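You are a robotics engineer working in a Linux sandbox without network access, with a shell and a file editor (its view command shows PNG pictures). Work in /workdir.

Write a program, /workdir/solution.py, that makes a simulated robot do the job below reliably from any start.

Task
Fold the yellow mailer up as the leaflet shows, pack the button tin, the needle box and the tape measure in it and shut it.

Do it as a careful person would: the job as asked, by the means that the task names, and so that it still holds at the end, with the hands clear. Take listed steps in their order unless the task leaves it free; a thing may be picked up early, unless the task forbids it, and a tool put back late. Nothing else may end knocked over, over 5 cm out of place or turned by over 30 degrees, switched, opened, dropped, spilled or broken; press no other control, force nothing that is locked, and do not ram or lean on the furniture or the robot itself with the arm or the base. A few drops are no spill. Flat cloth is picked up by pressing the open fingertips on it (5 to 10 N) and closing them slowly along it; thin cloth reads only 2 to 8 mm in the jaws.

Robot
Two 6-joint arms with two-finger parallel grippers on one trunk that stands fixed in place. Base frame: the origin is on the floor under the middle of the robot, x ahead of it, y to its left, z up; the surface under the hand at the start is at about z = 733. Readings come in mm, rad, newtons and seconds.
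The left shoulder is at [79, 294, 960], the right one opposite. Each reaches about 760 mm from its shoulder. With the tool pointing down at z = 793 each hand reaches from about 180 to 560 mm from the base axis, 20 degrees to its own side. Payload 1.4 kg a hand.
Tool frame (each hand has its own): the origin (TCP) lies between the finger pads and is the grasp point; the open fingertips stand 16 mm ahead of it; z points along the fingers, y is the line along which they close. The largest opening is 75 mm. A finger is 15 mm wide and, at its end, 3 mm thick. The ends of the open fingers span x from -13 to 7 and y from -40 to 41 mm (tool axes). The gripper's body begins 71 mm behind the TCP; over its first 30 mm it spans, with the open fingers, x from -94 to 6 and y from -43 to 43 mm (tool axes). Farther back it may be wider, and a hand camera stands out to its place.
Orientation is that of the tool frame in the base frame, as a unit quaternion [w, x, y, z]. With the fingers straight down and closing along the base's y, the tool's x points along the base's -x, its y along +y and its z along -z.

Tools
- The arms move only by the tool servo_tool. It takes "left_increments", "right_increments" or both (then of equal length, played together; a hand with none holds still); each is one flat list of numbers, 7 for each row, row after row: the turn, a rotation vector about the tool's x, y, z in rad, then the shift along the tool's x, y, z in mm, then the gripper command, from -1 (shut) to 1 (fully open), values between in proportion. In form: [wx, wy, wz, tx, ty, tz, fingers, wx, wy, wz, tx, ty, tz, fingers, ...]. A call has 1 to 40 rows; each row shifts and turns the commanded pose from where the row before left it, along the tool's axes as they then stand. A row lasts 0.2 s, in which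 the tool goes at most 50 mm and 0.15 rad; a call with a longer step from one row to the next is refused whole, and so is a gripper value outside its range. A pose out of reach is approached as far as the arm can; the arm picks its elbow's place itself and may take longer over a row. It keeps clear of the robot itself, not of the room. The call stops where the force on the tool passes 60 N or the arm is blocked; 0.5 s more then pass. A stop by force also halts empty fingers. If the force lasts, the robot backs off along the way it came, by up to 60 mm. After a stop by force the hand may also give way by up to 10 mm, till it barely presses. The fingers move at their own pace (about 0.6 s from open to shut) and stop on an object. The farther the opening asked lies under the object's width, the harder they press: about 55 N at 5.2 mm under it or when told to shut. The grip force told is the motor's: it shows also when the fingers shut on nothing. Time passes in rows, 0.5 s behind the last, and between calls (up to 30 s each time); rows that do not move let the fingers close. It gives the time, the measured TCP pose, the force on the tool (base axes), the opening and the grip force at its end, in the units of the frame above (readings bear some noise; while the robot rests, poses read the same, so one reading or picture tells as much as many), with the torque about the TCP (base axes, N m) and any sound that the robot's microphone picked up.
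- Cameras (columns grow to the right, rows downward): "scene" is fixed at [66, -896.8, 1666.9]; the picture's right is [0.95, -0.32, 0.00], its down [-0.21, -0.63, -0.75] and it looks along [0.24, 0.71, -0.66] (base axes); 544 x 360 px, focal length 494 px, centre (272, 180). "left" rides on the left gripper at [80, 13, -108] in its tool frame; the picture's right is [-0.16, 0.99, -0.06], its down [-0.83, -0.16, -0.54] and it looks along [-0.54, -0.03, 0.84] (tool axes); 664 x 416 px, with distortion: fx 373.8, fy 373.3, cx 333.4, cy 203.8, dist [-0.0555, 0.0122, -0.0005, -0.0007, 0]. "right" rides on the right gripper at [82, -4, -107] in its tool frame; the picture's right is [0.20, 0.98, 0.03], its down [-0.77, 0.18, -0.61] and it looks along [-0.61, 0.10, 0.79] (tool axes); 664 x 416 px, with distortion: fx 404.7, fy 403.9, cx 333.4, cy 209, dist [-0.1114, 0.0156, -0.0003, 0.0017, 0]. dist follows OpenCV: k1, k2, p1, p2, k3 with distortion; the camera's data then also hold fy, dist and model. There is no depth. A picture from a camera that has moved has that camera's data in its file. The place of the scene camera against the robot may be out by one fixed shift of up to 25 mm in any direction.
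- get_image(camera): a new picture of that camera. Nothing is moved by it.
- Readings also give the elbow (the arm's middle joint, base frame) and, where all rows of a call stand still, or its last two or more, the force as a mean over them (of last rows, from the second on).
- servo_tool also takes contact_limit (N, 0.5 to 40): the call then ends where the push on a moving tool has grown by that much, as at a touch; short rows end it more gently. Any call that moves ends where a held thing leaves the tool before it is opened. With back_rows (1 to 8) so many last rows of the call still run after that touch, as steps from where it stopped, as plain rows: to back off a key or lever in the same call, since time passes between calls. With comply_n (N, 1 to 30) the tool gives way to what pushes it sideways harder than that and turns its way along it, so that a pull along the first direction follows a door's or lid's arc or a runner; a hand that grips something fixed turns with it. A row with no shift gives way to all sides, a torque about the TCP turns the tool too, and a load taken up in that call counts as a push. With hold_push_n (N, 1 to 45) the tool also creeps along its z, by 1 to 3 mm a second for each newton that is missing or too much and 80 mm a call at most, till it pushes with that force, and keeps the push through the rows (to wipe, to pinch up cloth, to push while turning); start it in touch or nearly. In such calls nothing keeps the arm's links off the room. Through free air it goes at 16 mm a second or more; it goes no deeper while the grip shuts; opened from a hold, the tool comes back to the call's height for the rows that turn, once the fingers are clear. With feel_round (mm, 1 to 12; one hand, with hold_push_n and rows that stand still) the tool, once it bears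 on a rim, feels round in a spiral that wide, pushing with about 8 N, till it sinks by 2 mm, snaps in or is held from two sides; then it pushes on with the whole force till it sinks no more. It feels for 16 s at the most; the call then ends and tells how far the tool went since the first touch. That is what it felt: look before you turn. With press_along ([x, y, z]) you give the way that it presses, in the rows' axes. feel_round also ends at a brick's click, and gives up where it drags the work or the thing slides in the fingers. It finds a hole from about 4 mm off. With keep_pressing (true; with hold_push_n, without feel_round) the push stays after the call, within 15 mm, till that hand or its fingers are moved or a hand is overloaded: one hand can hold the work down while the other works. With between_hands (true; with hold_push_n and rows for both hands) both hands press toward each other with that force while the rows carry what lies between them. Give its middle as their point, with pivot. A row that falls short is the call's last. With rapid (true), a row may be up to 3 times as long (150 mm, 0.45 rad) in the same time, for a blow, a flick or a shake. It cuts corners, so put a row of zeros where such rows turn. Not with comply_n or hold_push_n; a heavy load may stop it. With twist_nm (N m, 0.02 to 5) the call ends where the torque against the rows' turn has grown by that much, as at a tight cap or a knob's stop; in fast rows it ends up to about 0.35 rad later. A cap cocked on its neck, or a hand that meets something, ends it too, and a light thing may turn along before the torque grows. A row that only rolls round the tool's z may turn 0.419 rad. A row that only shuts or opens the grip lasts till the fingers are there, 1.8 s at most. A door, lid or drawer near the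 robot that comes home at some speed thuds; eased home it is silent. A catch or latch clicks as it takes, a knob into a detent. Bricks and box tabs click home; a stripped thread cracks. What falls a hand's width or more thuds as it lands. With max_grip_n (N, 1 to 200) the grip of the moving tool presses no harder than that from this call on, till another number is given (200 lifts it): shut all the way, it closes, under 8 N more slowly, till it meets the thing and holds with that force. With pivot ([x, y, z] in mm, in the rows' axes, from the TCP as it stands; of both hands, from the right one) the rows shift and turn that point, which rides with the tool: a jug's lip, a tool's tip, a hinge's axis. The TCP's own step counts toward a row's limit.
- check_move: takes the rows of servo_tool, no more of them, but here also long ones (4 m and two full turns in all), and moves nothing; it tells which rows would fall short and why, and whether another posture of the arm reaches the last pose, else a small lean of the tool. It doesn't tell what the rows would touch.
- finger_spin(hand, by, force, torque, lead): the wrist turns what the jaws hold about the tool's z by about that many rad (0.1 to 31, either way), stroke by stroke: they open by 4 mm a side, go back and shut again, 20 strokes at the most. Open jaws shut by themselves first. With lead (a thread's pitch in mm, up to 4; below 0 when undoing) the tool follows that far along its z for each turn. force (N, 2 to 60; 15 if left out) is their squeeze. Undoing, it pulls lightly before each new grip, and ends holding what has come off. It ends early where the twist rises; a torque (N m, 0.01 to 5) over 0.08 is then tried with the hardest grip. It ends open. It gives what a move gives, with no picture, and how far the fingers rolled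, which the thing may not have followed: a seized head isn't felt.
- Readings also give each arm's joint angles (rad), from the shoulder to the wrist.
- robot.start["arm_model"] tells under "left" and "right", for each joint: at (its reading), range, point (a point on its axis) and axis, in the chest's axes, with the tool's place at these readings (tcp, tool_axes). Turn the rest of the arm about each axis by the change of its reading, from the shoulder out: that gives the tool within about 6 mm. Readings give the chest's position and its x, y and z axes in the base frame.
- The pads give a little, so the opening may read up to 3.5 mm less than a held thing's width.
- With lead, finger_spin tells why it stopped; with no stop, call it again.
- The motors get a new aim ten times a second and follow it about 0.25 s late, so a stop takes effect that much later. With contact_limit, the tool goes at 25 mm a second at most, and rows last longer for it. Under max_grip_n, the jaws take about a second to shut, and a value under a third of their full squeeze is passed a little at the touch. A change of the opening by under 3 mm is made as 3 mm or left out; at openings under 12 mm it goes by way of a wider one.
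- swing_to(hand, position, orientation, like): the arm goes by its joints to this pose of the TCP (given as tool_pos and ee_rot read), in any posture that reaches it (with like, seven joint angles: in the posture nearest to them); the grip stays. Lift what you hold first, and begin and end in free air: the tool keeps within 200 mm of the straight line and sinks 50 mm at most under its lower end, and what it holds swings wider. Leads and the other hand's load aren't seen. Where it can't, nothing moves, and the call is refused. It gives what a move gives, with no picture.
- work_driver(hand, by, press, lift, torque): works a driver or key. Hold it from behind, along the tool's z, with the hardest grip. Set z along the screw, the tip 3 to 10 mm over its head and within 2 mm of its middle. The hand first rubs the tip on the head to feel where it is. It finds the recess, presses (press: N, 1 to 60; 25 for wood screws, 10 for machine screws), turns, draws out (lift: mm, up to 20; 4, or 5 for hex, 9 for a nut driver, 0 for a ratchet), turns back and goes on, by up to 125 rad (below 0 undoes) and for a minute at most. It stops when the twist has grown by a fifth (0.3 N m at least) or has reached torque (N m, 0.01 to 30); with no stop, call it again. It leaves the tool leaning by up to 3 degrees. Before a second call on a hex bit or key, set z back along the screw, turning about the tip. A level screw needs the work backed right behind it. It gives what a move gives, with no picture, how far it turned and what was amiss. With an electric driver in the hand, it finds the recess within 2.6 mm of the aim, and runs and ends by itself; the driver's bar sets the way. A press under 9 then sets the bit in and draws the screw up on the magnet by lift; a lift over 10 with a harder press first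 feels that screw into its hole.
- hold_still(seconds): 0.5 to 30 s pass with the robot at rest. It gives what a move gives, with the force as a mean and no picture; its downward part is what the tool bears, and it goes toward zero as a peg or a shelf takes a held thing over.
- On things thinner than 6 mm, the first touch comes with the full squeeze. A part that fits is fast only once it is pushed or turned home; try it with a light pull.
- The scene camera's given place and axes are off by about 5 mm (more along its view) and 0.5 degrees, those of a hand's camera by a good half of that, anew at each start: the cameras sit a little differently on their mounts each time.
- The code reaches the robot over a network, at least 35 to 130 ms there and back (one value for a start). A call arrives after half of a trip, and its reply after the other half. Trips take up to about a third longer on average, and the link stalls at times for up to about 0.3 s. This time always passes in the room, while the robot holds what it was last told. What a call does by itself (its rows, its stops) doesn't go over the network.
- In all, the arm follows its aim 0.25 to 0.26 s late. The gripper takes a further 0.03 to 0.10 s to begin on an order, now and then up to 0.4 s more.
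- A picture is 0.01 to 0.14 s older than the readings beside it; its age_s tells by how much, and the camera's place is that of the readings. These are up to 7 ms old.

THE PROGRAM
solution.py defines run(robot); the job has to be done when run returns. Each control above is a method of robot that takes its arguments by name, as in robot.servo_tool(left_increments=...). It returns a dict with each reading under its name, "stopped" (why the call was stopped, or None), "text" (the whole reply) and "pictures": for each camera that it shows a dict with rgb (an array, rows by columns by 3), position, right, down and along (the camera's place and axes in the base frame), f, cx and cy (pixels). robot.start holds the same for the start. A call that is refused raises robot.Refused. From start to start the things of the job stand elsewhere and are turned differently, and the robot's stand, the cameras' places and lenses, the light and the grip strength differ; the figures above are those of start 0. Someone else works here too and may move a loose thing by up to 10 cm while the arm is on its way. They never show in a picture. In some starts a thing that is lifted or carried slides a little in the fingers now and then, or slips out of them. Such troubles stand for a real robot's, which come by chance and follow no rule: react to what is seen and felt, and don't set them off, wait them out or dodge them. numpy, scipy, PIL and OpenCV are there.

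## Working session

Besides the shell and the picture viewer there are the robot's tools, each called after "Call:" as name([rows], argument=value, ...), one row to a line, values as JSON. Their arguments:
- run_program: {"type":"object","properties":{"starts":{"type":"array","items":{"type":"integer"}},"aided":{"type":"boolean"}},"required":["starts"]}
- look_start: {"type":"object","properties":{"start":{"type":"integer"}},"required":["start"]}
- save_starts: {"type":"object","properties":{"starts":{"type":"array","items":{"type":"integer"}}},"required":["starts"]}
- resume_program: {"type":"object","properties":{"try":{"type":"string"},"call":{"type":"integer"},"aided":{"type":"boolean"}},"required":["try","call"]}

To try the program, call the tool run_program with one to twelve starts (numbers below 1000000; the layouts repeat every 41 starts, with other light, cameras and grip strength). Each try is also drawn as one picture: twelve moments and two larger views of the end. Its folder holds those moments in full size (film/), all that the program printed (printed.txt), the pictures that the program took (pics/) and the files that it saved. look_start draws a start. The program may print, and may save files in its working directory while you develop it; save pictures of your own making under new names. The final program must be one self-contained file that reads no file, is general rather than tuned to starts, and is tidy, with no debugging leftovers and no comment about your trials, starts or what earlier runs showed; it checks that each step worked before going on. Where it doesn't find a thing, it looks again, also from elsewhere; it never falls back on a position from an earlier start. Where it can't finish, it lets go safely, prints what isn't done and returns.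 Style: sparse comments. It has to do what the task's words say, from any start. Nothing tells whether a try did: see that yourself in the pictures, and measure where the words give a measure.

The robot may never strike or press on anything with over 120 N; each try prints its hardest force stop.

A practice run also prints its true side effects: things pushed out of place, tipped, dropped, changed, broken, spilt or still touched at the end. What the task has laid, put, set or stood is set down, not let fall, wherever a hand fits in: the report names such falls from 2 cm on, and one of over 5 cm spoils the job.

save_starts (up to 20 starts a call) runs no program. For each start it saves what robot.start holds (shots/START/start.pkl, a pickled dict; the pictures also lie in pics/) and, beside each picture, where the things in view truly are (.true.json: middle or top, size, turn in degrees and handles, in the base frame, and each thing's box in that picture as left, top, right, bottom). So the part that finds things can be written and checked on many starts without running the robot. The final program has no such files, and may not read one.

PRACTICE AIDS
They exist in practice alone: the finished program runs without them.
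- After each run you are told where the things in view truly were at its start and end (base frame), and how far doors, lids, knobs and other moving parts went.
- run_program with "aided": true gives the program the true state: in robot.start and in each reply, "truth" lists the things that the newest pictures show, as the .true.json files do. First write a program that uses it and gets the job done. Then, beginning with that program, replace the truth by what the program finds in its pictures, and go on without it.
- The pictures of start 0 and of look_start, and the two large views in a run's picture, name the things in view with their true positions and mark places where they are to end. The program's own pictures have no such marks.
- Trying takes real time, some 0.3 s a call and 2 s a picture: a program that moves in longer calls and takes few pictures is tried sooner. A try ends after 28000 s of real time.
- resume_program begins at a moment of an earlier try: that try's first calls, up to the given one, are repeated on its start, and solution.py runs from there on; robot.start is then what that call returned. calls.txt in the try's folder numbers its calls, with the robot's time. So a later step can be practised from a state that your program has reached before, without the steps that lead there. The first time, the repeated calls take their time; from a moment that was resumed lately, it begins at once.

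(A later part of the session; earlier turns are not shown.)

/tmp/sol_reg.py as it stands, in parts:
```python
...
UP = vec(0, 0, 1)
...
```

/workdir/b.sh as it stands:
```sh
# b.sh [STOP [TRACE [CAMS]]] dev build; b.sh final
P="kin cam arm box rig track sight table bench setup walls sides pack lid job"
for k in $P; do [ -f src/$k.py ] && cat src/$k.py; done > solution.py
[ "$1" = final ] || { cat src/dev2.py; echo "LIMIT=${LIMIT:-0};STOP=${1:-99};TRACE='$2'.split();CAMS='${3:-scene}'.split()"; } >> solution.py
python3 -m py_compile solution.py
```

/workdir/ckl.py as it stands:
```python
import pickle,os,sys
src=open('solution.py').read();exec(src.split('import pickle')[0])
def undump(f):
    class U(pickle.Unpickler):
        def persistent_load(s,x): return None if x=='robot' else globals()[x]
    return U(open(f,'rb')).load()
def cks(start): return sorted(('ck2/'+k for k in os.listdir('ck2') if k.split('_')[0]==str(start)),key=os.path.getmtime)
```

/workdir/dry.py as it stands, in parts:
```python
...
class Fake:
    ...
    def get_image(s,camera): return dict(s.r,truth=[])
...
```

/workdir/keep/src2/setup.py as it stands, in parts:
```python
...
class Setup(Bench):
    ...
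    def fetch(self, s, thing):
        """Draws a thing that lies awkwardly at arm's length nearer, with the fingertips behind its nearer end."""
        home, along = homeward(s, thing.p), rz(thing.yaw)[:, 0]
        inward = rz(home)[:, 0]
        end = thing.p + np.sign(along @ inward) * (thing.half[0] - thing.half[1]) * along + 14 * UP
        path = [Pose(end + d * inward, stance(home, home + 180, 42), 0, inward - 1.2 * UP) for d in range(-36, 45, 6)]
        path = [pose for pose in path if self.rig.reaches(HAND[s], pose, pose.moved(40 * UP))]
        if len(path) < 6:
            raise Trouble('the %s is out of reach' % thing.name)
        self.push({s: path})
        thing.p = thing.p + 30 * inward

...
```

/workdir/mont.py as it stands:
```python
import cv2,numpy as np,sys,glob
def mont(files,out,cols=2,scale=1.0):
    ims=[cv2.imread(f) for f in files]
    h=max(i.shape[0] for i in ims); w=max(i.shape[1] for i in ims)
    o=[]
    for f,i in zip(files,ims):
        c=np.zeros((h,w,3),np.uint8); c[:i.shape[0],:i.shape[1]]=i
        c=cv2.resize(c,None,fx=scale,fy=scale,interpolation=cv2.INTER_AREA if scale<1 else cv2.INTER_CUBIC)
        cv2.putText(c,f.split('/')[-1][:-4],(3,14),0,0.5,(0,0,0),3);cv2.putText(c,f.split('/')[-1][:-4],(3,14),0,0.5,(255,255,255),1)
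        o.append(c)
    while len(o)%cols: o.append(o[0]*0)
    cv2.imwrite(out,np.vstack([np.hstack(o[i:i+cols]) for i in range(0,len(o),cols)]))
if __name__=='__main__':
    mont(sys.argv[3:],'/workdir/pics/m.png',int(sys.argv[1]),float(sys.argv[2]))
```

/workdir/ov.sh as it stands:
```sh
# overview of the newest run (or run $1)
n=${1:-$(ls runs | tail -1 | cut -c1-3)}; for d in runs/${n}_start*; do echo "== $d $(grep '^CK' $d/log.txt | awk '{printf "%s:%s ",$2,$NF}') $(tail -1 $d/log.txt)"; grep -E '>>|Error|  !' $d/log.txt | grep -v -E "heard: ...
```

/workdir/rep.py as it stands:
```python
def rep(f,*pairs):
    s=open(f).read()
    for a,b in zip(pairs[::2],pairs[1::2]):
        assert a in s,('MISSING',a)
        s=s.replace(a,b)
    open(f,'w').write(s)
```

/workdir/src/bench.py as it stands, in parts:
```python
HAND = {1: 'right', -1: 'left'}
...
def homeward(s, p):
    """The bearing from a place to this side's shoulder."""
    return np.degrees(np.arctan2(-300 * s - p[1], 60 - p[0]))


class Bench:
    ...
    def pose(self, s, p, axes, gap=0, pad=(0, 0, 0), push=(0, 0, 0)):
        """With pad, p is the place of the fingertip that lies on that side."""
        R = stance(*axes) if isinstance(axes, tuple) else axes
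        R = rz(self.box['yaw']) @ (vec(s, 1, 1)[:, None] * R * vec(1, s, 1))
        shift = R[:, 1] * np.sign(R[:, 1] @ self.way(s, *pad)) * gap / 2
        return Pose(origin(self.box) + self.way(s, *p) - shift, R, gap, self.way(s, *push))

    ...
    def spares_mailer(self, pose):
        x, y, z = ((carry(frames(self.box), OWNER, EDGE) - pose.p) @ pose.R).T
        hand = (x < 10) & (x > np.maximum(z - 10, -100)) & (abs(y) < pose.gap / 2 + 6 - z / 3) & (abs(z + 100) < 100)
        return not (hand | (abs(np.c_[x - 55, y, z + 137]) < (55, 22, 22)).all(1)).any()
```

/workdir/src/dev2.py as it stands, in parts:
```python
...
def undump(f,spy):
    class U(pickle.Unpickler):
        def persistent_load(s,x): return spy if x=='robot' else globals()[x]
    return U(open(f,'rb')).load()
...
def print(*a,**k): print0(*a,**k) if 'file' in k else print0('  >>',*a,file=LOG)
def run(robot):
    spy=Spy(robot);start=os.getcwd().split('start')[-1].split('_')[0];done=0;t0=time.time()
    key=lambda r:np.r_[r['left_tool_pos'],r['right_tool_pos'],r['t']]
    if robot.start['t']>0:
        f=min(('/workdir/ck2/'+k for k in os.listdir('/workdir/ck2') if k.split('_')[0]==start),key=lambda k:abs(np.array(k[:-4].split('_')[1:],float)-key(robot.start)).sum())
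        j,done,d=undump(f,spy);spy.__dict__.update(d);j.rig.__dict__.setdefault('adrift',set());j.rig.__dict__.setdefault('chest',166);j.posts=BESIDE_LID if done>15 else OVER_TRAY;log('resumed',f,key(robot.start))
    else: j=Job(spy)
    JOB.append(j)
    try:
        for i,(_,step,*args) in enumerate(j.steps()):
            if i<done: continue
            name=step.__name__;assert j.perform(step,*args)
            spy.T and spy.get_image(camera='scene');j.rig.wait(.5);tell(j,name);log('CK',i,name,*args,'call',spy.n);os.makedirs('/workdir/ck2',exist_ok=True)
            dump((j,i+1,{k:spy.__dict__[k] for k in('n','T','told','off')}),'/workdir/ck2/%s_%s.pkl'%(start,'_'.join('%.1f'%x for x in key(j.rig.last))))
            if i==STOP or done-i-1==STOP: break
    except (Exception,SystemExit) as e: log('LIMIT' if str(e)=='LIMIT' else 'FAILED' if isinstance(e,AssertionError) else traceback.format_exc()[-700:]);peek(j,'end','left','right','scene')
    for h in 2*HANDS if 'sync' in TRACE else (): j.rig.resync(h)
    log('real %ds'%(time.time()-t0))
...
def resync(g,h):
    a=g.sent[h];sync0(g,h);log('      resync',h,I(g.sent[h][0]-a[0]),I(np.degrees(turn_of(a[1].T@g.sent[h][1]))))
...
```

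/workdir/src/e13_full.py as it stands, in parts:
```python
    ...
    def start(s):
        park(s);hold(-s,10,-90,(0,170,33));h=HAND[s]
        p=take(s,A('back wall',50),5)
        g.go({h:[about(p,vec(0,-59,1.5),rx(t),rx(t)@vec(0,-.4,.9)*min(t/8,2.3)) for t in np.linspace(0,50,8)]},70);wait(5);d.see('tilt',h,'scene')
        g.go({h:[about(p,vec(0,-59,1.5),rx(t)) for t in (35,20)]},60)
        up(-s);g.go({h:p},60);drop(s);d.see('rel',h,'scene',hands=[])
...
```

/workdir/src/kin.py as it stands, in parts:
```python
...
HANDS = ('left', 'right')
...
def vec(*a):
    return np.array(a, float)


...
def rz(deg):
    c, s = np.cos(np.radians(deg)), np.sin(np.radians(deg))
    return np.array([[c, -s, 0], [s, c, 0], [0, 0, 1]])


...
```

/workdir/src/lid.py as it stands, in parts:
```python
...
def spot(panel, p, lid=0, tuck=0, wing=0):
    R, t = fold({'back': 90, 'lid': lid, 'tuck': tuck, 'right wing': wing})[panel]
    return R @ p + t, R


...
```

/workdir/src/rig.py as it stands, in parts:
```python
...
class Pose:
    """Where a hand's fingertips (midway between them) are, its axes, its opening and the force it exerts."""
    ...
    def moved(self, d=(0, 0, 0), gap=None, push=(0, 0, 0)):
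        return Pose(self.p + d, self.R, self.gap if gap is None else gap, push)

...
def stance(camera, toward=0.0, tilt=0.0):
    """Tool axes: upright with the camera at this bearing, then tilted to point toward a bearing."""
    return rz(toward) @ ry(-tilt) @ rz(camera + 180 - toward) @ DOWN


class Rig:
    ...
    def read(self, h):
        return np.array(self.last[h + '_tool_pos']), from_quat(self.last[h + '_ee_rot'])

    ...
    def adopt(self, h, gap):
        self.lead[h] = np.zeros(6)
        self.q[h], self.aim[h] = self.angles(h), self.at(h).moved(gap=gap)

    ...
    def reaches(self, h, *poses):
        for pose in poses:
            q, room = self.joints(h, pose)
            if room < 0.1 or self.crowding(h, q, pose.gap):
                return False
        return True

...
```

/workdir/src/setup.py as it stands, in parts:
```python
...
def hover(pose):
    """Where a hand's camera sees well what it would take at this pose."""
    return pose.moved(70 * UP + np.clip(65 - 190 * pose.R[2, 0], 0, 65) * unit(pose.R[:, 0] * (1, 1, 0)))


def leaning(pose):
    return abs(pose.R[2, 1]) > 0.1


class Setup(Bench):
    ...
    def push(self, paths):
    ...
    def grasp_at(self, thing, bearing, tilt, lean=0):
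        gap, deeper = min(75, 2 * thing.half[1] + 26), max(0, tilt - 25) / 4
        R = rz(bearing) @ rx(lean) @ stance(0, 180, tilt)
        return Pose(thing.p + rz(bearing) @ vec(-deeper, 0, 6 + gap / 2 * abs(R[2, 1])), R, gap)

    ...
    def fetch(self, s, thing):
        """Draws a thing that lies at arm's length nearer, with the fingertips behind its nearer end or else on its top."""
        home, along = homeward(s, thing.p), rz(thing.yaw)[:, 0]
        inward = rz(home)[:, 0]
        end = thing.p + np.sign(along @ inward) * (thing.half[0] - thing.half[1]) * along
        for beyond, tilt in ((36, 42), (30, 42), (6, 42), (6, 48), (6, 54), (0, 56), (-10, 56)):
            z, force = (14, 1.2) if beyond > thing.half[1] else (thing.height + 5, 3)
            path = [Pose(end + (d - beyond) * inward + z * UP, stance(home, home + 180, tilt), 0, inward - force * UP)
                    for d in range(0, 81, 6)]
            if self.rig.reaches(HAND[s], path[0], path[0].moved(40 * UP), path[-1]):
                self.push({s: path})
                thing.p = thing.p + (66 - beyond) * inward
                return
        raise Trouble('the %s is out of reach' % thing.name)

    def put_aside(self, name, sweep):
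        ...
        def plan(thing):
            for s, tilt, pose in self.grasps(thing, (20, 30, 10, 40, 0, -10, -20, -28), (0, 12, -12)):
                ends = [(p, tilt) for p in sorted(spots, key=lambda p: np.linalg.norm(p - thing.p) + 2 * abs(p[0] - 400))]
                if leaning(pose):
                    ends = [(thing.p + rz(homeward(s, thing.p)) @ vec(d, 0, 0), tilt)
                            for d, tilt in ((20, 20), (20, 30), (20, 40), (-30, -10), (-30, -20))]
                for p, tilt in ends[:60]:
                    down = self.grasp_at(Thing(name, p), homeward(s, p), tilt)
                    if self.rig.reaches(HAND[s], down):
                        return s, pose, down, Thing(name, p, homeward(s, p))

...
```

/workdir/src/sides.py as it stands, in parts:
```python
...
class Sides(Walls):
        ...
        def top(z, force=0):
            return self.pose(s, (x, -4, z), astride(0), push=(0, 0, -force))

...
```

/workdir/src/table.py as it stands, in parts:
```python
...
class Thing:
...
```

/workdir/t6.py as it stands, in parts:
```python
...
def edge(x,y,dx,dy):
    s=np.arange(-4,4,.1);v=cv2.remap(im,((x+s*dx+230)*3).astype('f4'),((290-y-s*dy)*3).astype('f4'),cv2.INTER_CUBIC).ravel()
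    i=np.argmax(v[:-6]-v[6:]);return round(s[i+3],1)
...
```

```bash
cd /workdir && sh ov.sh 155 110 3 | cut -c1-130 | grep -B1 '>>\|!' ; for s in 69 110; do cut -c1-150 runs/155_start$s/log.txt | head -24; done; sed -n '/^CK 11/,/^CK 12/p' runs/155_start65/log.txt | cut -c1-130; python3 - <<'E'
import glob
from mont import mont
fs=sorted(glob.glob('runs/155_start69/s0*.png'))[:4]+sorted(glob.glob('runs/155_start110/s0*.png'))[3:7];print(fs)
mont(fs,'pics/m.png',4,0.7)
E
```

```text
== runs/155_start110 0:50  real 510s
  >> trouble: the work place cannot be cleared
  >> trouble: the work place cannot be cleared
  >> trouble: the work place cannot be cleared
--
== runs/155_start69 0:50  real 435s
  >> trouble: the work place cannot be cleared
  >> trouble: the work place cannot be cleared
  >> trouble: the work place cannot be cleared
  50   60s survey: box(415,-161,-109) err(0,0,0)
CK 0 survey call 50
  54   button tin (544,180,723) seen (550,180,723,-4) true(546,182,735,-90,0)
  58   button tin (550,180,723) seen (550,179,723,3) true(546,182,735,-90,0)
  73   button tin (399,385,723) seen (394,384,723,13) true(390,384,735,-65,0)
  79   needle box (644,-48,723) seen (647,-48,723,61) true(651,-43,734,59,0)
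  84   needle box (647,-48,723) seen (652,-45,723,60) true(651,-43,734,59,0)
  88   needle box (652,-45,723) seen None true(706,36,734,59,0)
  95   needle box (652,-45,723) seen (707,32,723,59) true(706,36,734,59,0)
 101   needle box (707,32,723) seen (708,30,723,58) true(706,36,734,59,0)
      push left (696,11,748) (690,13,748) (624,41,748) 14 z (77,-32,-56) (77,-32,-56)
 112   needle box (647,56,723) seen (709,32,723,59) true(706,36,734,59,0)
      push left (697,12,748) (692,15,748) (625,42,748) 14 z (77,-32,-56) (77,-32,-56)
 123   needle box (648,57,723) seen (710,32,723,58) true(706,36,734,59,0)
      push left (698,12,748) (692,15,748) (626,42,748) 14 z (77,-32,-56) (77,-32,-56)
 134   needle box (649,57,723) seen (710,33,723,56) true(706,36,734,59,0)
      push left (697,14,748) (692,16,748) (625,43,748) 14 z (77,-32,-56) (77,-32,-56)
 145   needle box (649,58,723) seen (710,32,723,57) true(706,36,734,59,0)
      push left (698,13,748) (692,15,748) (625,42,748) 14 z (77,-32,-56) (77,-32,-56)
 156   needle box (649,57,723) seen (709,32,723,59) true(706,36,734,59,0)
      push left (697,12,748) (692,15,748) (625,42,748) 14 z (77,-32,-56) (77,-32,-56)
 167   needle box (648,57,723) seen (710,31,723,57) true(706,36,734,59,0)
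      push left (697,12,748) (692,14,748) (625,42,748) 14 z (77,-32,-56) (77,-32,-56)
  >> trouble: the work place cannot be cleared
  50   58s survey: box(414,-160,-109) err(0,0,0)
CK 0 survey call 50
  54   button tin (544,180,722) seen (549,180,722,1) true(545,183,735,-90,0)
  58   button tin (549,180,722) seen (547,180,723,7) true(545,183,735,-90,0)
  78   button tin (395,384,722) seen (393,381,722,1) true(389,386,735,-62,0)
  84   needle box (648,-44,722) seen (648,-44,722,59) true(650,-42,734,59,0)
  89   needle box (648,-44,722) seen (650,-45,722,61) true(650,-42,734,59,0)
  93   needle box (650,-45,722) seen None true(695,-15,734,59,0)
 100   needle box (650,-45,722) seen (696,-19,722,60) true(695,-15,734,59,0)
 105   needle box (696,-19,722) seen (690,-20,722,60) true(695,-15,734,59,0)
      push right (684,-37,747) (679,-40,747) (613,-69,747) 14 z (68,30,-67) (68,30,-67)
 116   needle box (635,-44,722) seen (694,-21,722,60) true(695,-15,734,59,0)
 121   needle box (694,-21,722) seen (691,-20,722,61) true(695,-15,734,59,0)
      push right (685,-38,747) (680,-40,747) (614,-69,747) 14 z (68,30,-67) (68,30,-67)
 132   needle box (636,-44,722) seen (692,-24,722,60) true(695,-15,734,59,0)
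 137   needle box (692,-24,722) seen (690,-20,722,59) true(695,-15,734,59,0)
      push right (684,-37,747) (678,-40,747) (613,-69,747) 14 z (68,30,-67) (68,30,-67)
 148   needle box (635,-44,722) seen (696,-20,722,59) true(695,-15,734,59,0)
 153   needle box (696,-20,722) seen (690,-19,722,60) true(695,-15,734,59,0)
      push right (684,-37,747) (678,-39,747) (612,-69,747) 14 z (68,30,-67) (68,30,-67)
 164   needle box (635,-44,722) seen (695,-21,722,60) true(695,-15,734,59,0)
 169   needle box (695,-21,722) seen (691,-19,722,60) true(695,-15,734,59,0)
      push right (685,-37,747) (680,-39,747) (614,-68,747) 14 z (68,30,-67) (68,30,-67)
 180   needle box (636,-44,722) seen (695,-20,722,60) true(695,-15,734,59,0)
CK 11 fold_side -1 call 561
      resync right (0,-1,-1) (0,0,0)
 568  934s look_round 837 0.85: box(402,3,-88) err(3,0,0)
 573   button tin (664,252,723) seen (670,251,721,3) true(675,247,736,68,0)
 577   button tin (670,251,721) seen (671,251,724,13) true(675,247,736,68,0)
 599  984s look_round 837 0.84: box(402,2,-88) err(3,0,0)
 604  991s pack: box(402,2,-88) err(2,0,0)
CK 12 pack button tin call 604
['runs/155_start69/s0054.png', 'runs/155_start69/s0058.png', 'runs/155_start69/s0073.png', 'runs/155_start69/s0079.png', 'runs/155_start110/s0084.png', 'runs/155_start110/s0089.png', 'runs/155_start110/s0093.png', 'runs/155_start110/s0100.png']
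```

View /workdir/pics/m.png

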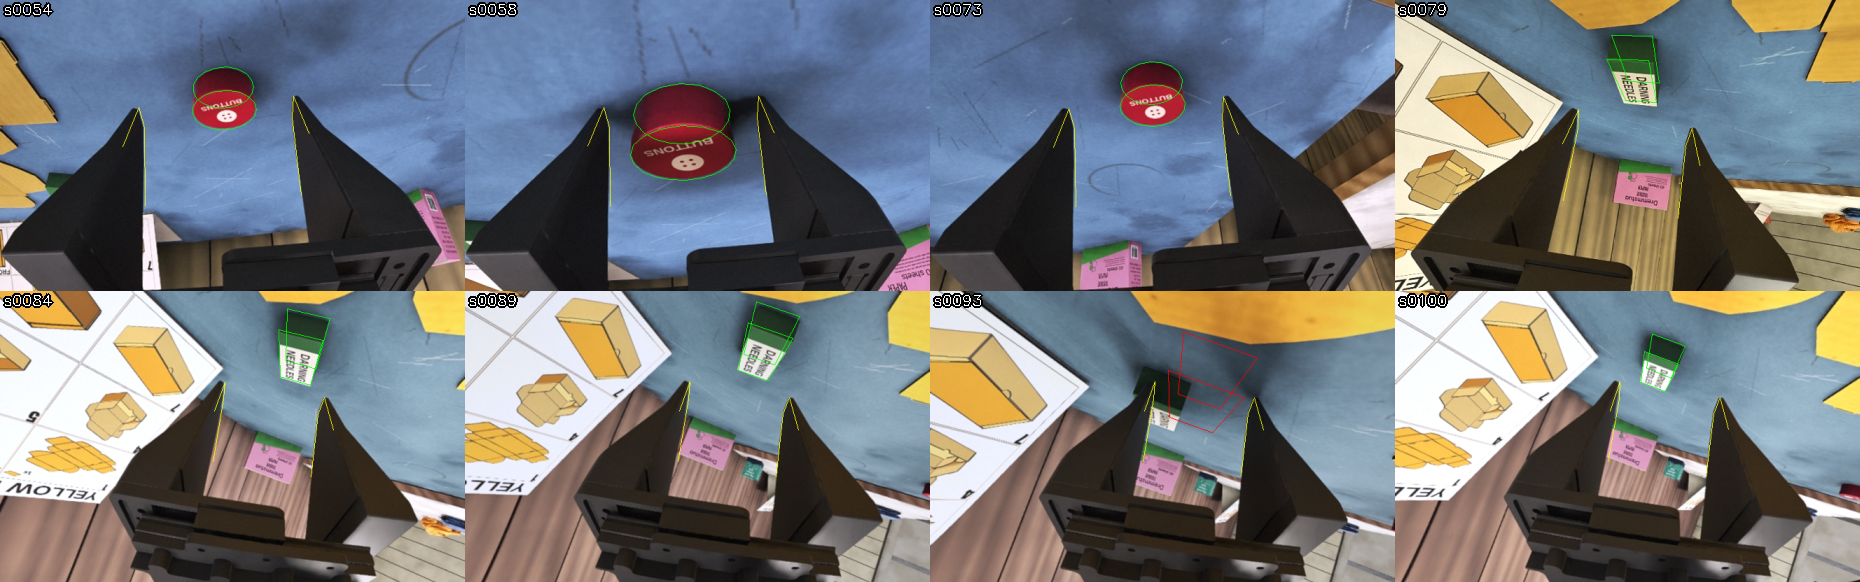

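```bash
cd /workdir && python3 - <<'E'
from rep import rep
rep('src/dev2.py','''        j,done,d=undump(f,spy);''','''        if 'last' in TRACE: f=max(('/workdir/ck2/'+k for k in os.listdir('/workdir/ck2') if k.split('_')[0]==start and float(k[:-4].split('_')[-1])<robot.start['t']),key=os.path.getmtime)
        j,done,d=undump(f,spy)
        if 'last' in TRACE:
            g=j.rig;g.last=robot.start;g.sent={h:g.read(h) for h in HANDS}
            for h in HANDS: g.adopt(h,g.last[h+'_opening']);g.resync(h)
        ''')
E
LIMIT=32 sh b.sh -1 "push last" "left"
```

```text
(no output)
```

Call:
resume_program(try="155_start110", call=99, aided=true)

```text
start 110: the program ran to its end; ended at 161 s after 34 calls; force stops 0; side effects: none; picture: runs/156_start110/film.png
truly, at the start (base frame, mm): yellow mailer middle [414.0, -157.0, 725.0], turned -109.0 degrees; button tin middle [545.0, 186.0, 735.0], turned -90.0 degrees; yellow mailer inside top [418.0, -159.0, 727.0], turned -109.0 degrees; needle box middle [650.0, -39.0, 734.0], turned 59.0 degrees; tape measure middle [491.0, -437.0, 733.0], turned 72.0 degrees; yellow mailer right outer wall middle [374.0, -277.0, 725.0], turned to -0.0 degrees (shut 90.0, open 0.0); yellow mailer right wall top middle [364.0, -306.0, 725.0], turned to 0.0 degrees (shut 90.0, open 0.0); yellow mailer right front ear middle [295.0, -245.0, 725.0], turned to -0.0 degrees (shut 90.0, open 0.0); yellow mailer right inner wall middle [354.0, -335.0, 725.0], turned to 0.0 degrees (shut 90.0, open 0.0); yellow mailer right back ear middle [456.0, -299.0, 725.0], turned to 0.0 degrees (shut 90.0, open 0.0); yellow mailer front wall middle [333.0, -130.0, 725.0], turned to 0.0 degrees (shut 90.0, open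 0.0); yellow mailer back wall middle [496.0, -185.0, 725.0], turned to -0.0 degrees (shut 90.0, open 0.0); yellow mailer right lid wing middle [544.0, -314.0, 725.0], turned to 0.0 degrees (shut 90.0, open 0.0); yellow mailer lid middle [577.0, -212.0, 725.0], turned to -0.0 degrees (shut 90.0, open 0.0); yellow mailer left front ear middle [372.0, -16.0, 725.0], turned to -0.0 degrees (shut 90.0, open 0.0); yellow mailer left outer wall middle [455.0, -38.0, 725.0], turned to -0.0 degrees (shut 90.0, open 0.0)
truly, at the end (base frame, mm): yellow mailer middle [414.0, -157.0, 725.0], turned -109.0 degrees; button tin middle [389.0, 389.0, 735.0], turned -62.0 degrees; yellow mailer inside top [418.0, -159.0, 727.0], turned -109.0 degrees; needle box middle [695.0, -12.0, 734.0], turned 59.0 degrees; tape measure middle [491.0, -437.0, 733.0], turned 72.0 degrees; yellow mailer right inner wall middle [354.0, -335.0, 725.0], turned to 0.0 degrees (shut 90.0, open 0.0); yellow mailer right wall top middle [364.0, -306.0, 725.0], turned to 0.0 degrees (shut 90.0, open 0.0); yellow mailer right front ear middle [295.0, -245.0, 725.0], turned to -0.0 degrees (shut 90.0, open 0.0); yellow mailer right outer wall middle [374.0, -277.0, 725.0], turned to -0.0 degrees (shut 90.0, open 0.0); yellow mailer right back ear middle [456.0, -299.0, 725.0], turned to 0.0 degrees (shut 90.0, open 0.0); yellow mailer front wall middle [333.0, -130.0, 725.0], turned to 0.0 degrees (shut 90.0, open 0.0); yellow mailer right lid wing middle [544.0, -314.0, 725.0], turned to 0.0 degrees (shut 90.0, open 0.0); yellow mailer back wall middle [496.0, -185.0, 725.0], turned to -0.0 degrees (shut 90.0, open 0.0); yellow mailer lid middle [577.0, -212.0, 725.0], turned to -0.0 degrees (shut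 90.0, open 0.0)
truly, parts that move: yellow mailer right outer wall turns from 90 (shut) to 0 (open) degrees: -0 at the start, -0 to -0 on the way, -0 at the end; yellow mailer right wall top turns from 90 (shut) to 0 (open) degrees: 0 at the start, 0 to 0 on the way, 0 at the end; yellow mailer right front ear turns from 90 (shut) to 0 (open) degrees: -0 at the start, -0 to -0 on the way, -0 at the end; yellow mailer right inner wall turns from 90 (shut) to 0 (open) degrees: 0 at the start, 0 to 0 on the way, 0 at the end; yellow mailer right back ear turns from 90 (shut) to 0 (open) degrees: 0 at the start, 0 to 0 on the way, 0 at the end; yellow mailer front wall turns from 90 (shut) to 0 (open) degrees: 0 at the start, 0 to 0 on the way, 0 at the end; yellow mailer back wall turns from 90 (shut) to 0 (open) degrees: -0 at the start, -0 to -0 on the way, -0 at the end; yellow mailer right lid wing turns from 90 (shut) to 0 (open) degrees: 0 at the start, 0 to 0 on the way, 0 at the end
```

```bash
cd /workdir && cut -c1-150 runs/$(ls runs | tail -1)/log.txt
```

```text
      resync left (-1,0,0) (0,0,0)
      resync right (1,1,4) (0,-1,0)
resumed /workdir/ck2/110_343.8_109.8_866.7_343.8_-108.8_866.2_58.9.pkl [ 311.2  371.9  890.4  623.6 -107.5  812.2  121.4]
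  56   button tin (544,180,722) seen None true(389,386,735,-62,0)
LIMIT
  80  160s end: box(414,-160,-109) err(0,0,0) r e(160,-49,-3) P(0,0,0) g0 l e(-93,-138,-4) P(0,0,0) g0
real 30s
```

```bash
cd /workdir && python3 - <<'E'
from rep import rep
rep('src/dev2.py','''g.resync(h)
        ''','''g.resync(h)
            for c in('scene','left','right'): spy.get_image(camera=c)
            for k,t in j.things.items():
                if k in spy.T: t.p[:2]=(spy.T[k]['centre']+d['off'])[:2];t.yaw=spy.T[k]['yaw']
        ''')
E
LIMIT=32 sh b.sh -1 "push last" "right"
```

```text
(no output)
```

Call:
resume_program(try="155_start110", call=99, aided=true)

```text
start 110: the program ran to its end; ended at 158 s after 34 calls; force stops 0; side effects: mk needles is still touched; picture: runs/157_start110/film.png
truly, at the start (base frame, mm): yellow mailer middle [414.0, -157.0, 725.0], turned -109.0 degrees; button tin middle [545.0, 186.0, 735.0], turned -90.0 degrees; yellow mailer inside top [418.0, -159.0, 727.0], turned -109.0 degrees; needle box middle [650.0, -39.0, 734.0], turned 59.0 degrees; tape measure middle [491.0, -437.0, 733.0], turned 72.0 degrees; yellow mailer right outer wall middle [374.0, -277.0, 725.0], turned to -0.0 degrees (shut 90.0, open 0.0); yellow mailer right wall top middle [364.0, -306.0, 725.0], turned to 0.0 degrees (shut 90.0, open 0.0); yellow mailer right front ear middle [295.0, -245.0, 725.0], turned to -0.0 degrees (shut 90.0, open 0.0); yellow mailer right inner wall middle [354.0, -335.0, 725.0], turned to 0.0 degrees (shut 90.0, open 0.0); yellow mailer right back ear middle [456.0, -299.0, 725.0], turned to 0.0 degrees (shut 90.0, open 0.0); yellow mailer front wall middle [333.0, -130.0, 725.0], turned to 0.0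 degrees (shut 90.0, open 0.0); yellow mailer back wall middle [496.0, -185.0, 725.0], turned to -0.0 degrees (shut 90.0, open 0.0); yellow mailer right lid wing middle [544.0, -314.0, 725.0], turned to 0.0 degrees (shut 90.0, open 0.0); yellow mailer lid middle [577.0, -212.0, 725.0], turned to -0.0 degrees (shut 90.0, open 0.0); yellow mailer left front ear middle [372.0, -16.0, 725.0], turned to -0.0 degrees (shut 90.0, open 0.0); yellow mailer left outer wall middle [455.0, -38.0, 725.0], turned to -0.0 degrees (shut 90.0, open 0.0)
truly, at the end (base frame, mm): yellow mailer middle [414.0, -157.0, 725.0], turned -109.0 degrees; button tin middle [389.0, 389.0, 735.0], turned -62.0 degrees; yellow mailer inside top [418.0, -159.0, 727.0], turned -109.0 degrees; needle box middle [695.0, -12.0, 734.0], turned 59.0 degrees; yellow mailer left lid wing middle [612.0, -111.0, 725.0], turned to 0.0 degrees (shut 90.0, open 0.0); yellow mailer left back ear middle [534.0, -70.0, 725.0], turned to 0.0 degrees (shut 90.0, open 0.0); yellow mailer lid middle [577.0, -212.0, 725.0], turned to -0.0 degrees (shut 90.0, open 0.0); yellow mailer tuck flap middle [654.0, -238.0, 725.0], turned to -0.0 degrees (shut 90.0, open 0.0); yellow mailer left inner wall middle [474.0, 20.0, 725.0], turned to 0.0 degrees (shut 90.0, open 0.0); yellow mailer left wall top middle [465.0, -9.0, 725.0], turned to 0.0 degrees (shut 90.0, open 0.0); yellow mailer left outer wall middle [455.0, -38.0, 725.0], turned to -0.0 degrees (shut 90.0, open 0.0); yellow mailer back wall middle [496.0, -185.0, 725.0], turned to -0.0 degrees (shut 90.0, open 0.0); leaflet middle [846.0, -237.0, 856.0], turned -100.0 degrees; yellow mailer left front ear middle [372.0, -16.0, 725.0], turned to -0.0 degrees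 (shut 90.0, open 0.0); yellow mailer right lid wing middle [544.0, -314.0, 725.0], turned to 0.0 degrees (shut 90.0, open 0.0); yellow mailer right back ear middle [456.0, -299.0, 725.0], turned to 0.0 degrees (shut 90.0, open 0.0)
truly, parts that move: yellow mailer right outer wall turns from 90 (shut) to 0 (open) degrees: -0 at the start, -0 to -0 on the way, -0 at the end; yellow mailer right wall top turns from 90 (shut) to 0 (open) degrees: 0 at the start, 0 to 0 on the way, 0 at the end; yellow mailer right front ear turns from 90 (shut) to 0 (open) degrees: -0 at the start, -0 to -0 on the way, -0 at the end; yellow mailer right inner wall turns from 90 (shut) to 0 (open) degrees: 0 at the start, 0 to 0 on the way, 0 at the end; yellow mailer right back ear turns from 90 (shut) to 0 (open) degrees: 0 at the start, 0 to 0 on the way, 0 at the end; yellow mailer front wall turns from 90 (shut) to 0 (open) degrees: 0 at the start, 0 to 0 on the way, 0 at the end; yellow mailer back wall turns from 90 (shut) to 0 (open) degrees: -0 at the start, -0 to -0 on the way, -0 at the end; yellow mailer right lid wing turns from 90 (shut) to 0 (open) degrees: 0 at the start, 0 to 0 on the way, 0 at the end
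```

```bash
cd /workdir && cut -c1-150 runs/$(ls runs | tail -1)/log.txt
```

```text
      resync left (-1,0,0) (0,0,0)
      resync right (1,1,4) (0,-1,0)
resumed /workdir/ck2/110_343.8_109.8_866.7_343.8_-108.8_866.2_58.9.pkl [ 311.2  371.9  890.4  623.6 -107.5  812.2  121.4]
  55   needle box (695,-15,722) seen (694,-17,722,57) true(695,-15,734,59,0)
      push right (687,-34,747) (682,-36,747) (616,-66,747) 14 z (68,30,-67) (68,30,-67)
        56 r(685,-34,752)(-2,0,-4)F(-4,-3,1)
        57 r(687,-33,747)(0,1,0)F(-6,-2,4)
        58 r(689,-33,748)(2,1,3)F(-2,0,4)
        59 r(602,-73,728)(-14,-8,-20)F(2,1,0)
  60  140s   push: T(414,-157,725,-109) err(0,0,0) r e(12,-10,-20) P(1,-1,-3) g0
        61 r(606,-71,733)(-10,-5,-14)F(0,1,-1)
        62 r(606,-71,775)(0,0,2)F(3,1,-3)
  67   needle box (639,-41,722) seen (696,-21,722,59) true(695,-15,734,59,0)
  72   needle box (696,-21,722) seen (694,-17,722,59) true(695,-15,734,59,0)
      push right (687,-34,747) (682,-37,747) (616,-66,747) 14 z (68,30,-67) (68,30,-67)
        73 r(687,-36,758)(-1,-1,2)F(8,2,-2)
        74 r(688,-35,748)(0,0,1)F(-1,-1,3)
LIMIT
  77  157s end: box(414,-160,-109) err(0,0,0) r e(0,0,3) P(0,0,-3) g0
real 28s
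```

```bash
cd /workdir && cat > c5.py <<'E'
from ckl import *
j,i,d=undump(cks(65)[-1]);s=-1;h='left';z=j.box['z']
def most(f):
    return max([D for D in range(500,760,5) if f(D)],default=0)
for ang in(0,15,30,45,60,75,90):
    def pin(tilts,leans,short):
        def f(D):
            t=Thing('needle box',vec(60+D,300,z),ang)
            for tilt in tilts:
                for lean in leans:
                    P=j.grasp_at(t,180+ang,tilt,lean).moved(short*rz(180+ang)[:,0])
                    if j.rig.reaches(h,P,hover(P)): return True
        return most(f)
    def behind(roll,tilt,b):
        def f(D):
            e=vec(60+D,300,z+10)+23*rz(180+ang)[:,0]+vec(b/max(np.sin(np.radians(ang)),.3),0,0);P=Pose(e,stance(180+roll,0,tilt))
            return j.rig.reaches(h,P,P.moved(40*UP))
        return most(f)
    print(ang,'now',pin((20,30,40),(0,12,-12),0),'end',pin((48,),(0,),34),'end+lean',pin((46,),(12,-12),34),'behind',behind(0,42,30),behind(60,45,30),behind(85,44,30))
E
python3 c5.py
```

```text
0 now 650 end 710 end+lean 705 behind 585 610 615
15 now 655 end 705 end+lean 710 behind 580 610 615
30 now 655 end 685 end+lean 700 behind 620 645 655
45 now 645 end 650 end+lean 680 behind 635 660 670
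60 now 625 end 600 end+lean 635 behind 635 665 670
75 now 580 end 520 end+lean 560 behind 635 660 670
90 now 545 end 0 end+lean 0 behind 630 655 665
```

```bash
cd /workdir && python3 - <<'E'
from rep import rep
rep('src/setup.py','''def leaning(pose):
    return abs(pose.R[2, 1]) > 0.1
''','''def by_edge(pose):
    """Whether a hand that leans sideways or stretches far out has a thing only by its edge."""
    return abs(pose.R[2, 1]) > 0.1 or pose.R[2, 2] > -0.73
''','''        gap, deeper = min(75, 2 * thing.half[1] + 26), max(0, tilt - 25) / 4
''','''        gap = min(75, 2 * thing.half[1] + 26)
        deeper = np.interp(tilt, (25, 40, 45, 48), (0, 4, 0, 25 - 1.33 * thing.half[0]))
''','''(20, 30, 10, 40, 0, -10, -20, -28), (0, 12, -12)''','''(20, 30, 10, 40, 0, -10, -20, -28, 45, 48), (0, 12, -12)''',
'''                if leaning(pose):
                    ends = [(thing.p + rz(homeward(s, thing.p)) @ vec(d, 0, 0), tilt)
                            for d, tilt in ((20, 20), (20, 30), (20, 40), (-30, -10), (-30, -20))]
''','''                if by_edge(pose):
                    slides = [(110, 35)] if tilt > 45 else [(20, 20), (20, 30), (20, 40), (60, 40), (-30, -10), (-30, -20)]
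                    ends = [(thing.p + rz(homeward(s, thing.p)) @ vec(d, 0, 0), tilt) for d, tilt in slides]
''','''        if leaning(pose):
            # A leaning hand has the thing only by its edges, so it just turns it on the spot.
''','''        if by_edge(pose):
''','''with the fingertips behind its nearer end or else on its top."""''','''with the fingertips behind its nearer end."""''',
'''Draws a thing that lies at arm's length''','''Draws a thing that lies crosswise at arm's length''',
'''        for beyond, tilt in ((36, 42), (30, 42), (6, 42), (6, 48), (6, 54), (0, 56), (-10, 56)):
            z, force = (14, 1.2) if beyond > thing.half[1] else (thing.height + 5, 3)
            path = [Pose(end + (d - beyond) * inward + z * UP, stance(home, home + 180, tilt), 0, inward - force * UP)
                    for d in range(0, 81, 6)]
            if self.rig.reaches(HAND[s], path[0], path[0].moved(40 * UP), path[-1]):
                self.push({s: path})
                thing.p = thing.p + (66 - beyond) * inward
                return
''','''        for beyond, swing, tilt in ((38, 0, 42), (38, 70, 44), (38, -70, 44), (32, 70, 47), (32, -70, 47)):
            R = stance(home + s * swing, home + 180, tilt)
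            path = [Pose(end + (d - beyond) * inward + 14 * UP, R, 0, inward - 1.2 * UP) for d in range(0, 81, 6)]
            if self.rig.reaches(HAND[s], path[0], path[0].moved(40 * UP), path[-1]) and self.spares_mailer(path[-1]):
                self.push({s: path})
                thing.p = thing.p + 30 * inward
                return
''')
E
grep -n leaning src/{setup,pack,walls,lid}.py; LIMIT=130 sh b.sh -1 "last" "right"
```

```text
(no output)
```

Call:
resume_program(try="155_start110", call=99, aided=true)

```text
start 110: the program ran to its end; ended at 297 s after 132 calls; force stops 0; side effects: none; picture: runs/158_start110/film.png
truly, at the start (base frame, mm): yellow mailer middle [414.0, -157.0, 725.0], turned -109.0 degrees; button tin middle [545.0, 186.0, 735.0], turned -90.0 degrees; yellow mailer inside top [418.0, -159.0, 727.0], turned -109.0 degrees; needle box middle [650.0, -39.0, 734.0], turned 59.0 degrees; tape measure middle [491.0, -437.0, 733.0], turned 72.0 degrees; yellow mailer right outer wall middle [374.0, -277.0, 725.0], turned to -0.0 degrees (shut 90.0, open 0.0); yellow mailer right wall top middle [364.0, -306.0, 725.0], turned to 0.0 degrees (shut 90.0, open 0.0); yellow mailer right front ear middle [295.0, -245.0, 725.0], turned to -0.0 degrees (shut 90.0, open 0.0); yellow mailer right inner wall middle [354.0, -335.0, 725.0], turned to 0.0 degrees (shut 90.0, open 0.0); yellow mailer right back ear middle [456.0, -299.0, 725.0], turned to 0.0 degrees (shut 90.0, open 0.0); yellow mailer front wall middle [333.0, -130.0, 725.0], turned to 0.0 degrees (shut 90.0, open 0.0); yellow mailer back wall middle [496.0, -185.0, 725.0], turned to -0.0 degrees (shut 90.0, open 0.0); yellow mailer right lid wing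 middle [544.0, -314.0, 725.0], turned to 0.0 degrees (shut 90.0, open 0.0); yellow mailer lid middle [577.0, -212.0, 725.0], turned to -0.0 degrees (shut 90.0, open 0.0); yellow mailer left front ear middle [372.0, -16.0, 725.0], turned to -0.0 degrees (shut 90.0, open 0.0); yellow mailer left outer wall middle [455.0, -38.0, 725.0], turned to -0.0 degrees (shut 90.0, open 0.0)
truly, at the end (base frame, mm): yellow mailer middle [415.0, -159.0, 725.0], turned -110.0 degrees; button tin middle [389.0, 389.0, 735.0], turned -62.0 degrees; yellow mailer inside top [419.0, -161.0, 727.0], turned -110.0 degrees; needle box middle [614.0, -48.0, 734.0], turned 25.0 degrees; yellow mailer left back ear middle [537.0, -75.0, 725.0], turned to 0.0 degrees (shut 90.0, open 0.0); yellow mailer left outer wall middle [458.0, -41.0, 725.0], turned to 0.0 degrees (shut 90.0, open 0.0); yellow mailer left wall top middle [469.0, -12.0, 725.0], turned to 0.0 degrees (shut 90.0, open 0.0); yellow mailer back wall middle [497.0, -189.0, 725.0], turned to -0.0 degrees (shut 90.0, open 0.0); yellow mailer left lid wing middle [614.0, -118.0, 725.0], turned to -0.0 degrees (shut 90.0, open 0.0); yellow mailer left inner wall middle [479.0, 16.0, 725.0], turned to 0.0 degrees (shut 90.0, open 0.0); yellow mailer lid middle [577.0, -218.0, 725.0], turned to 0.0 degrees (shut 90.0, open 0.0); yellow mailer left front ear middle [377.0, -17.0, 725.0], turned to 0.0 degrees (shut 90.0, open 0.0); yellow mailer front wall middle [334.0, -130.0, 725.0], turned to 0.0 degrees (shut 90.0, open 0.0); yellow mailer tuck flap middle [653.0, -246.0, 725.0], turned to 0.0 degrees (shut 90.0, open 0.0); yellow mailer right back ear middle [454.0, -302.0, 725.0], turned to 0.0 degrees (shut 90.0, open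 0.0); yellow mailer right outer wall middle [372.0, -278.0, 725.0], turned to 0.0 degrees (shut 90.0, open 0.0)
truly, parts that move: yellow mailer right outer wall turns from 90 (shut) to 0 (open) degrees: -0 at the start, -0 to -0 on the way, 0 at the end; yellow mailer right wall top turns from 90 (shut) to 0 (open) degrees: 0 at the start, 0 to 0 on the way, 0 at the end; yellow mailer right front ear turns from 90 (shut) to 0 (open) degrees: -0 at the start, -0 to -0 on the way, -0 at the end; yellow mailer right inner wall turns from 90 (shut) to 0 (open) degrees: 0 at the start, 0 to 0 on the way, 0 at the end; yellow mailer right back ear turns from 90 (shut) to 0 (open) degrees: 0 at the start, 0 to 0 on the way, 0 at the end; yellow mailer front wall turns from 90 (shut) to 0 (open) degrees: 0 at the start, 0 to 0 on the way, 0 at the end; yellow mailer back wall turns from 90 (shut) to 0 (open) degrees: -0 at the start, -0 to -0 on the way, -0 at the end; yellow mailer right lid wing turns from 90 (shut) to 0 (open) degrees: 0 at the start, 0 to 0 on the way, 0 at the end
```

Call:
resume_program(try="155_start69", call=94, aided=true)

```text
start 69: the program ran to its end; ended at 201 s after 56 calls; force stops 0; side effects: none; picture: runs/159_start69/film.png
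truly, at the start (base frame, mm): yellow mailer middle [414.0, -157.0, 725.0], turned -109.0 degrees; button tin middle [545.0, 186.0, 735.0], turned -90.0 degrees; yellow mailer inside top [418.0, -159.0, 727.0], turned -109.0 degrees; needle box middle [650.0, -39.0, 734.0], turned 59.0 degrees; tape measure middle [491.0, -437.0, 733.0], turned 72.0 degrees; yellow mailer right outer wall middle [374.0, -277.0, 725.0], turned to -0.0 degrees (shut 90.0, open 0.0); yellow mailer right wall top middle [364.0, -306.0, 725.0], turned to 0.0 degrees (shut 90.0, open 0.0); yellow mailer right back ear middle [456.0, -299.0, 725.0], turned to 0.0 degrees (shut 90.0, open 0.0); yellow mailer right inner wall middle [354.0, -335.0, 725.0], turned to 0.0 degrees (shut 90.0, open 0.0); yellow mailer left front ear middle [372.0, -16.0, 725.0], turned to -0.0 degrees (shut 90.0, open 0.0); yellow mailer right front ear middle [295.0, -245.0, 725.0], turned to -0.0 degrees (shut 90.0, open 0.0); yellow mailer back wall middle [496.0, -185.0, 725.0], turned to -0.0 degrees (shut 90.0, open 0.0); yellow mailer left inner wall middle [474.0, 20.0, 725.0], turned to 0.0 degrees (shut 90.0, open 0.0); yellow mailer left wall top middle [465.0, -9.0, 725.0], turned to 0.0 degrees (shut 90.0, open 0.0); yellow mailer front wall middle [333.0, -130.0, 725.0], turned to 0.0 degrees (shut 90.0, open 0.0); yellow mailer right lid wing middle [544.0, -314.0, 725.0], turned to 0.0 degrees (shut 90.0, open 0.0)
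truly, at the end (base frame, mm): yellow mailer middle [414.0, -157.0, 725.0], turned -109.0 degrees; yellow mailer inside top [418.0, -159.0, 727.0], turned -109.0 degrees; needle box middle [705.0, 40.0, 734.0], turned 59.0 degrees; tape measure middle [491.0, -437.0, 733.0], turned 72.0 degrees; yellow mailer right front ear middle [295.0, -245.0, 725.0], turned to -0.0 degrees (shut 90.0, open 0.0); yellow mailer front wall middle [333.0, -130.0, 725.0], turned to 0.0 degrees (shut 90.0, open 0.0); yellow mailer right outer wall middle [374.0, -277.0, 725.0], turned to -0.0 degrees (shut 90.0, open 0.0); yellow mailer right wall top middle [364.0, -306.0, 725.0], turned to 0.0 degrees (shut 90.0, open 0.0); yellow mailer right inner wall middle [354.0, -335.0, 725.0], turned to 0.0 degrees (shut 90.0, open 0.0); yellow mailer right back ear middle [456.0, -299.0, 725.0], turned to 0.0 degrees (shut 90.0, open 0.0); yellow mailer back wall middle [496.0, -185.0, 725.0], turned to -0.0 degrees (shut 90.0, open 0.0); yellow mailer left front ear middle [372.0, -16.0, 725.0], turned to -0.0 degrees (shut 90.0, open 0.0); yellow mailer left inner wall middle [474.0, 20.0, 725.0], turned to 0.0 degrees (shut 90.0, open 0.0); yellow mailer left outer wall middle [455.0, -38.0, 725.0], turned to -0.0 degrees (shut 90.0, open 0.0); yellow mailer left wall top middle [465.0, -9.0, 725.0], turned to 0.0 degrees (shut 90.0, open 0.0); yellow mailer right lid wing middle [544.0, -314.0, 725.0], turned to 0.0 degrees (shut 90.0, open 0.0)
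truly, parts that move: yellow mailer right outer wall turns from 90 (shut) to 0 (open) degrees: -0 at the start, -0 to -0 on the way, -0 at the end; yellow mailer right wall top turns from 90 (shut) to 0 (open) degrees: 0 at the start, 0 to 0 on the way, 0 at the end; yellow mailer right back ear turns from 90 (shut) to 0 (open) degrees: 0 at the start, 0 to 0 on the way, 0 at the end; yellow mailer right inner wall turns from 90 (shut) to 0 (open) degrees: 0 at the start, 0 to 0 on the way, 0 at the end; yellow mailer left front ear turns from 90 (shut) to 0 (open) degrees: -0 at the start, -0 to -0 on the way, -0 at the end; yellow mailer right front ear turns from 90 (shut) to 0 (open) degrees: -0 at the start, -0 to -0 on the way, -0 at the end; yellow mailer back wall turns from 90 (shut) to 0 (open) degrees: -0 at the start, -0 to -0 on the way, -0 at the end; yellow mailer left inner wall turns from 90 (shut) to 0 (open) degrees: 0 at the start, 0 to 0 on the way, 0 at the end
```

```bash
cd /workdir && for r in $(ls runs | tail -2); do cut -c1-150 runs/$r/log.txt | tail -n +4; done
```

```text
  55   needle box (695,-15,722) seen (698,-20,722,60) true(695,-15,734,59,0)
  59   needle box (698,-20,722) seen (692,-24,723,61) true(695,-15,734,59,0)
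 108   needle box (698,-20,722) seen (701,-20,722,65) true(699,-16,734,64,0)
 112   needle box (701,-20,722) seen (700,-22,723,65) true(699,-16,734,64,0)
  ! 129 ['stopped in row 4 (right hand): the held thing left the tool; the commanded pose is now the measured one']
 136   needle box (597,-64,722) seen (681,-22,722,46) true(683,-20,734,44,0)
 141   needle box (681,-22,722) seen (684,-24,722,48) true(683,-20,734,44,0)
 145   needle box (684,-24,722) seen (679,-26,724,48) true(683,-20,734,44,0)
 172   needle box (581,-67,722) seen (613,-51,722,24) true(614,-51,734,25,0)
LIMIT
 175  296s end: box(414,-160,-109) err(-1,2,1)
real 115s
  56   needle box (706,36,723) seen (709,30,723,59) true(706,36,734,59,0)
  >> trouble: the needle box is out of reach
  71   needle box (709,30,723) seen (708,30,723,60) true(706,36,734,59,0)
  >> trouble: the needle box is out of reach
  86   needle box (708,30,723) seen (709,29,723,59) true(706,36,734,59,0)
  >> trouble: the needle box is out of reach
FAILED
  99  200s end: box(415,-161,-109) err(0,0,0)
real 51s
```

```bash
cd /workdir && python3 - <<'E'
import glob
from mont import mont
mont(['runs/158_start110/s%04d.png'%n for n in (59,112,145)],'pics/m.png',3,0.9)
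E
```

```text
(no output)
```

View /workdir/pics/m.png

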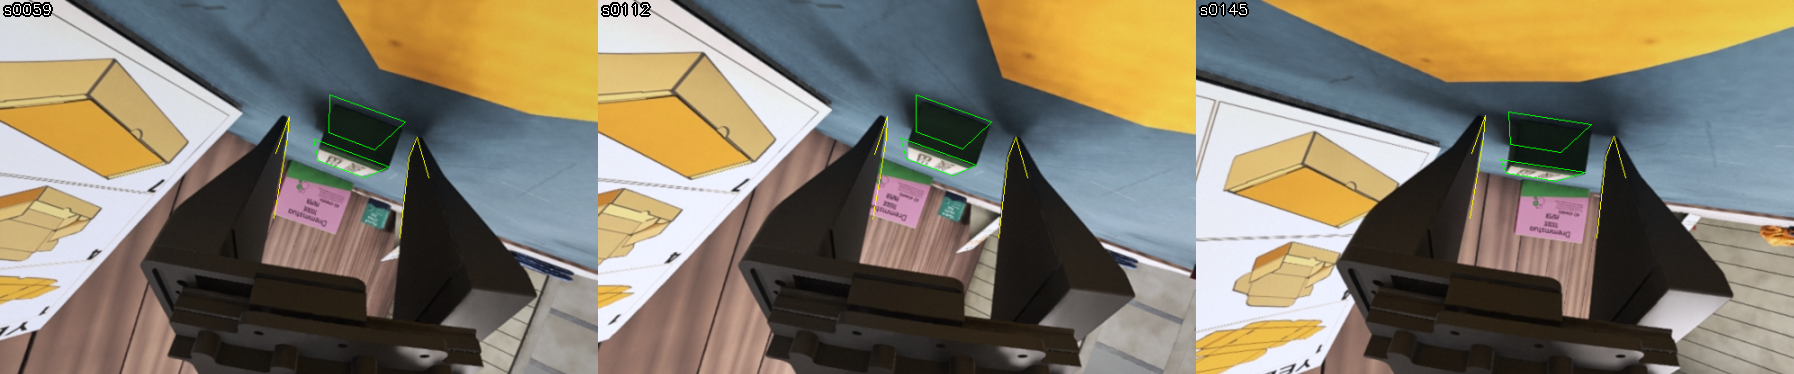

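```bash
cd /workdir && python3 - <<'E'
from rep import rep
rep('src/setup.py','25 - 1.33 * thing.half[0]','22 - 1.17 * thing.half[0]','-28, 45, 48)','-28, 45, 46.5, 48)')
E
grep -E "^(572|62[3-8]) " runs/153_start65/calls.txt; t=$(awk '$1==572{print $2}' runs/153_start65/calls.txt); ls ck2/65_*_9[34]*.pkl; touch ck2/65_*_$t.pkl; LIMIT=200 sh b.sh -1 "last"
```

```text
572 945.7 s hold_still
623 1015.5 s servo_tool
624 1017.4 s servo_tool
625 1020.6 s servo_tool
626 1021.8 s hold_still
627 1022.0 s get_image
628 1024.0 s servo_tool
ck2/65_320.7_163.5_891.3_383.1_-106.3_806.0_945.7.pkl
ck2/65_338.5_183.1_942.3_326.9_-212.4_929.4_1423.3.pkl
ck2/65_350.1_185.7_938.4_475.5_-118.9_948.1_1262.1.pkl
ck2/65_352.4_186.6_941.9_343.7_-210.3_931.7_1324.7.pkl
```

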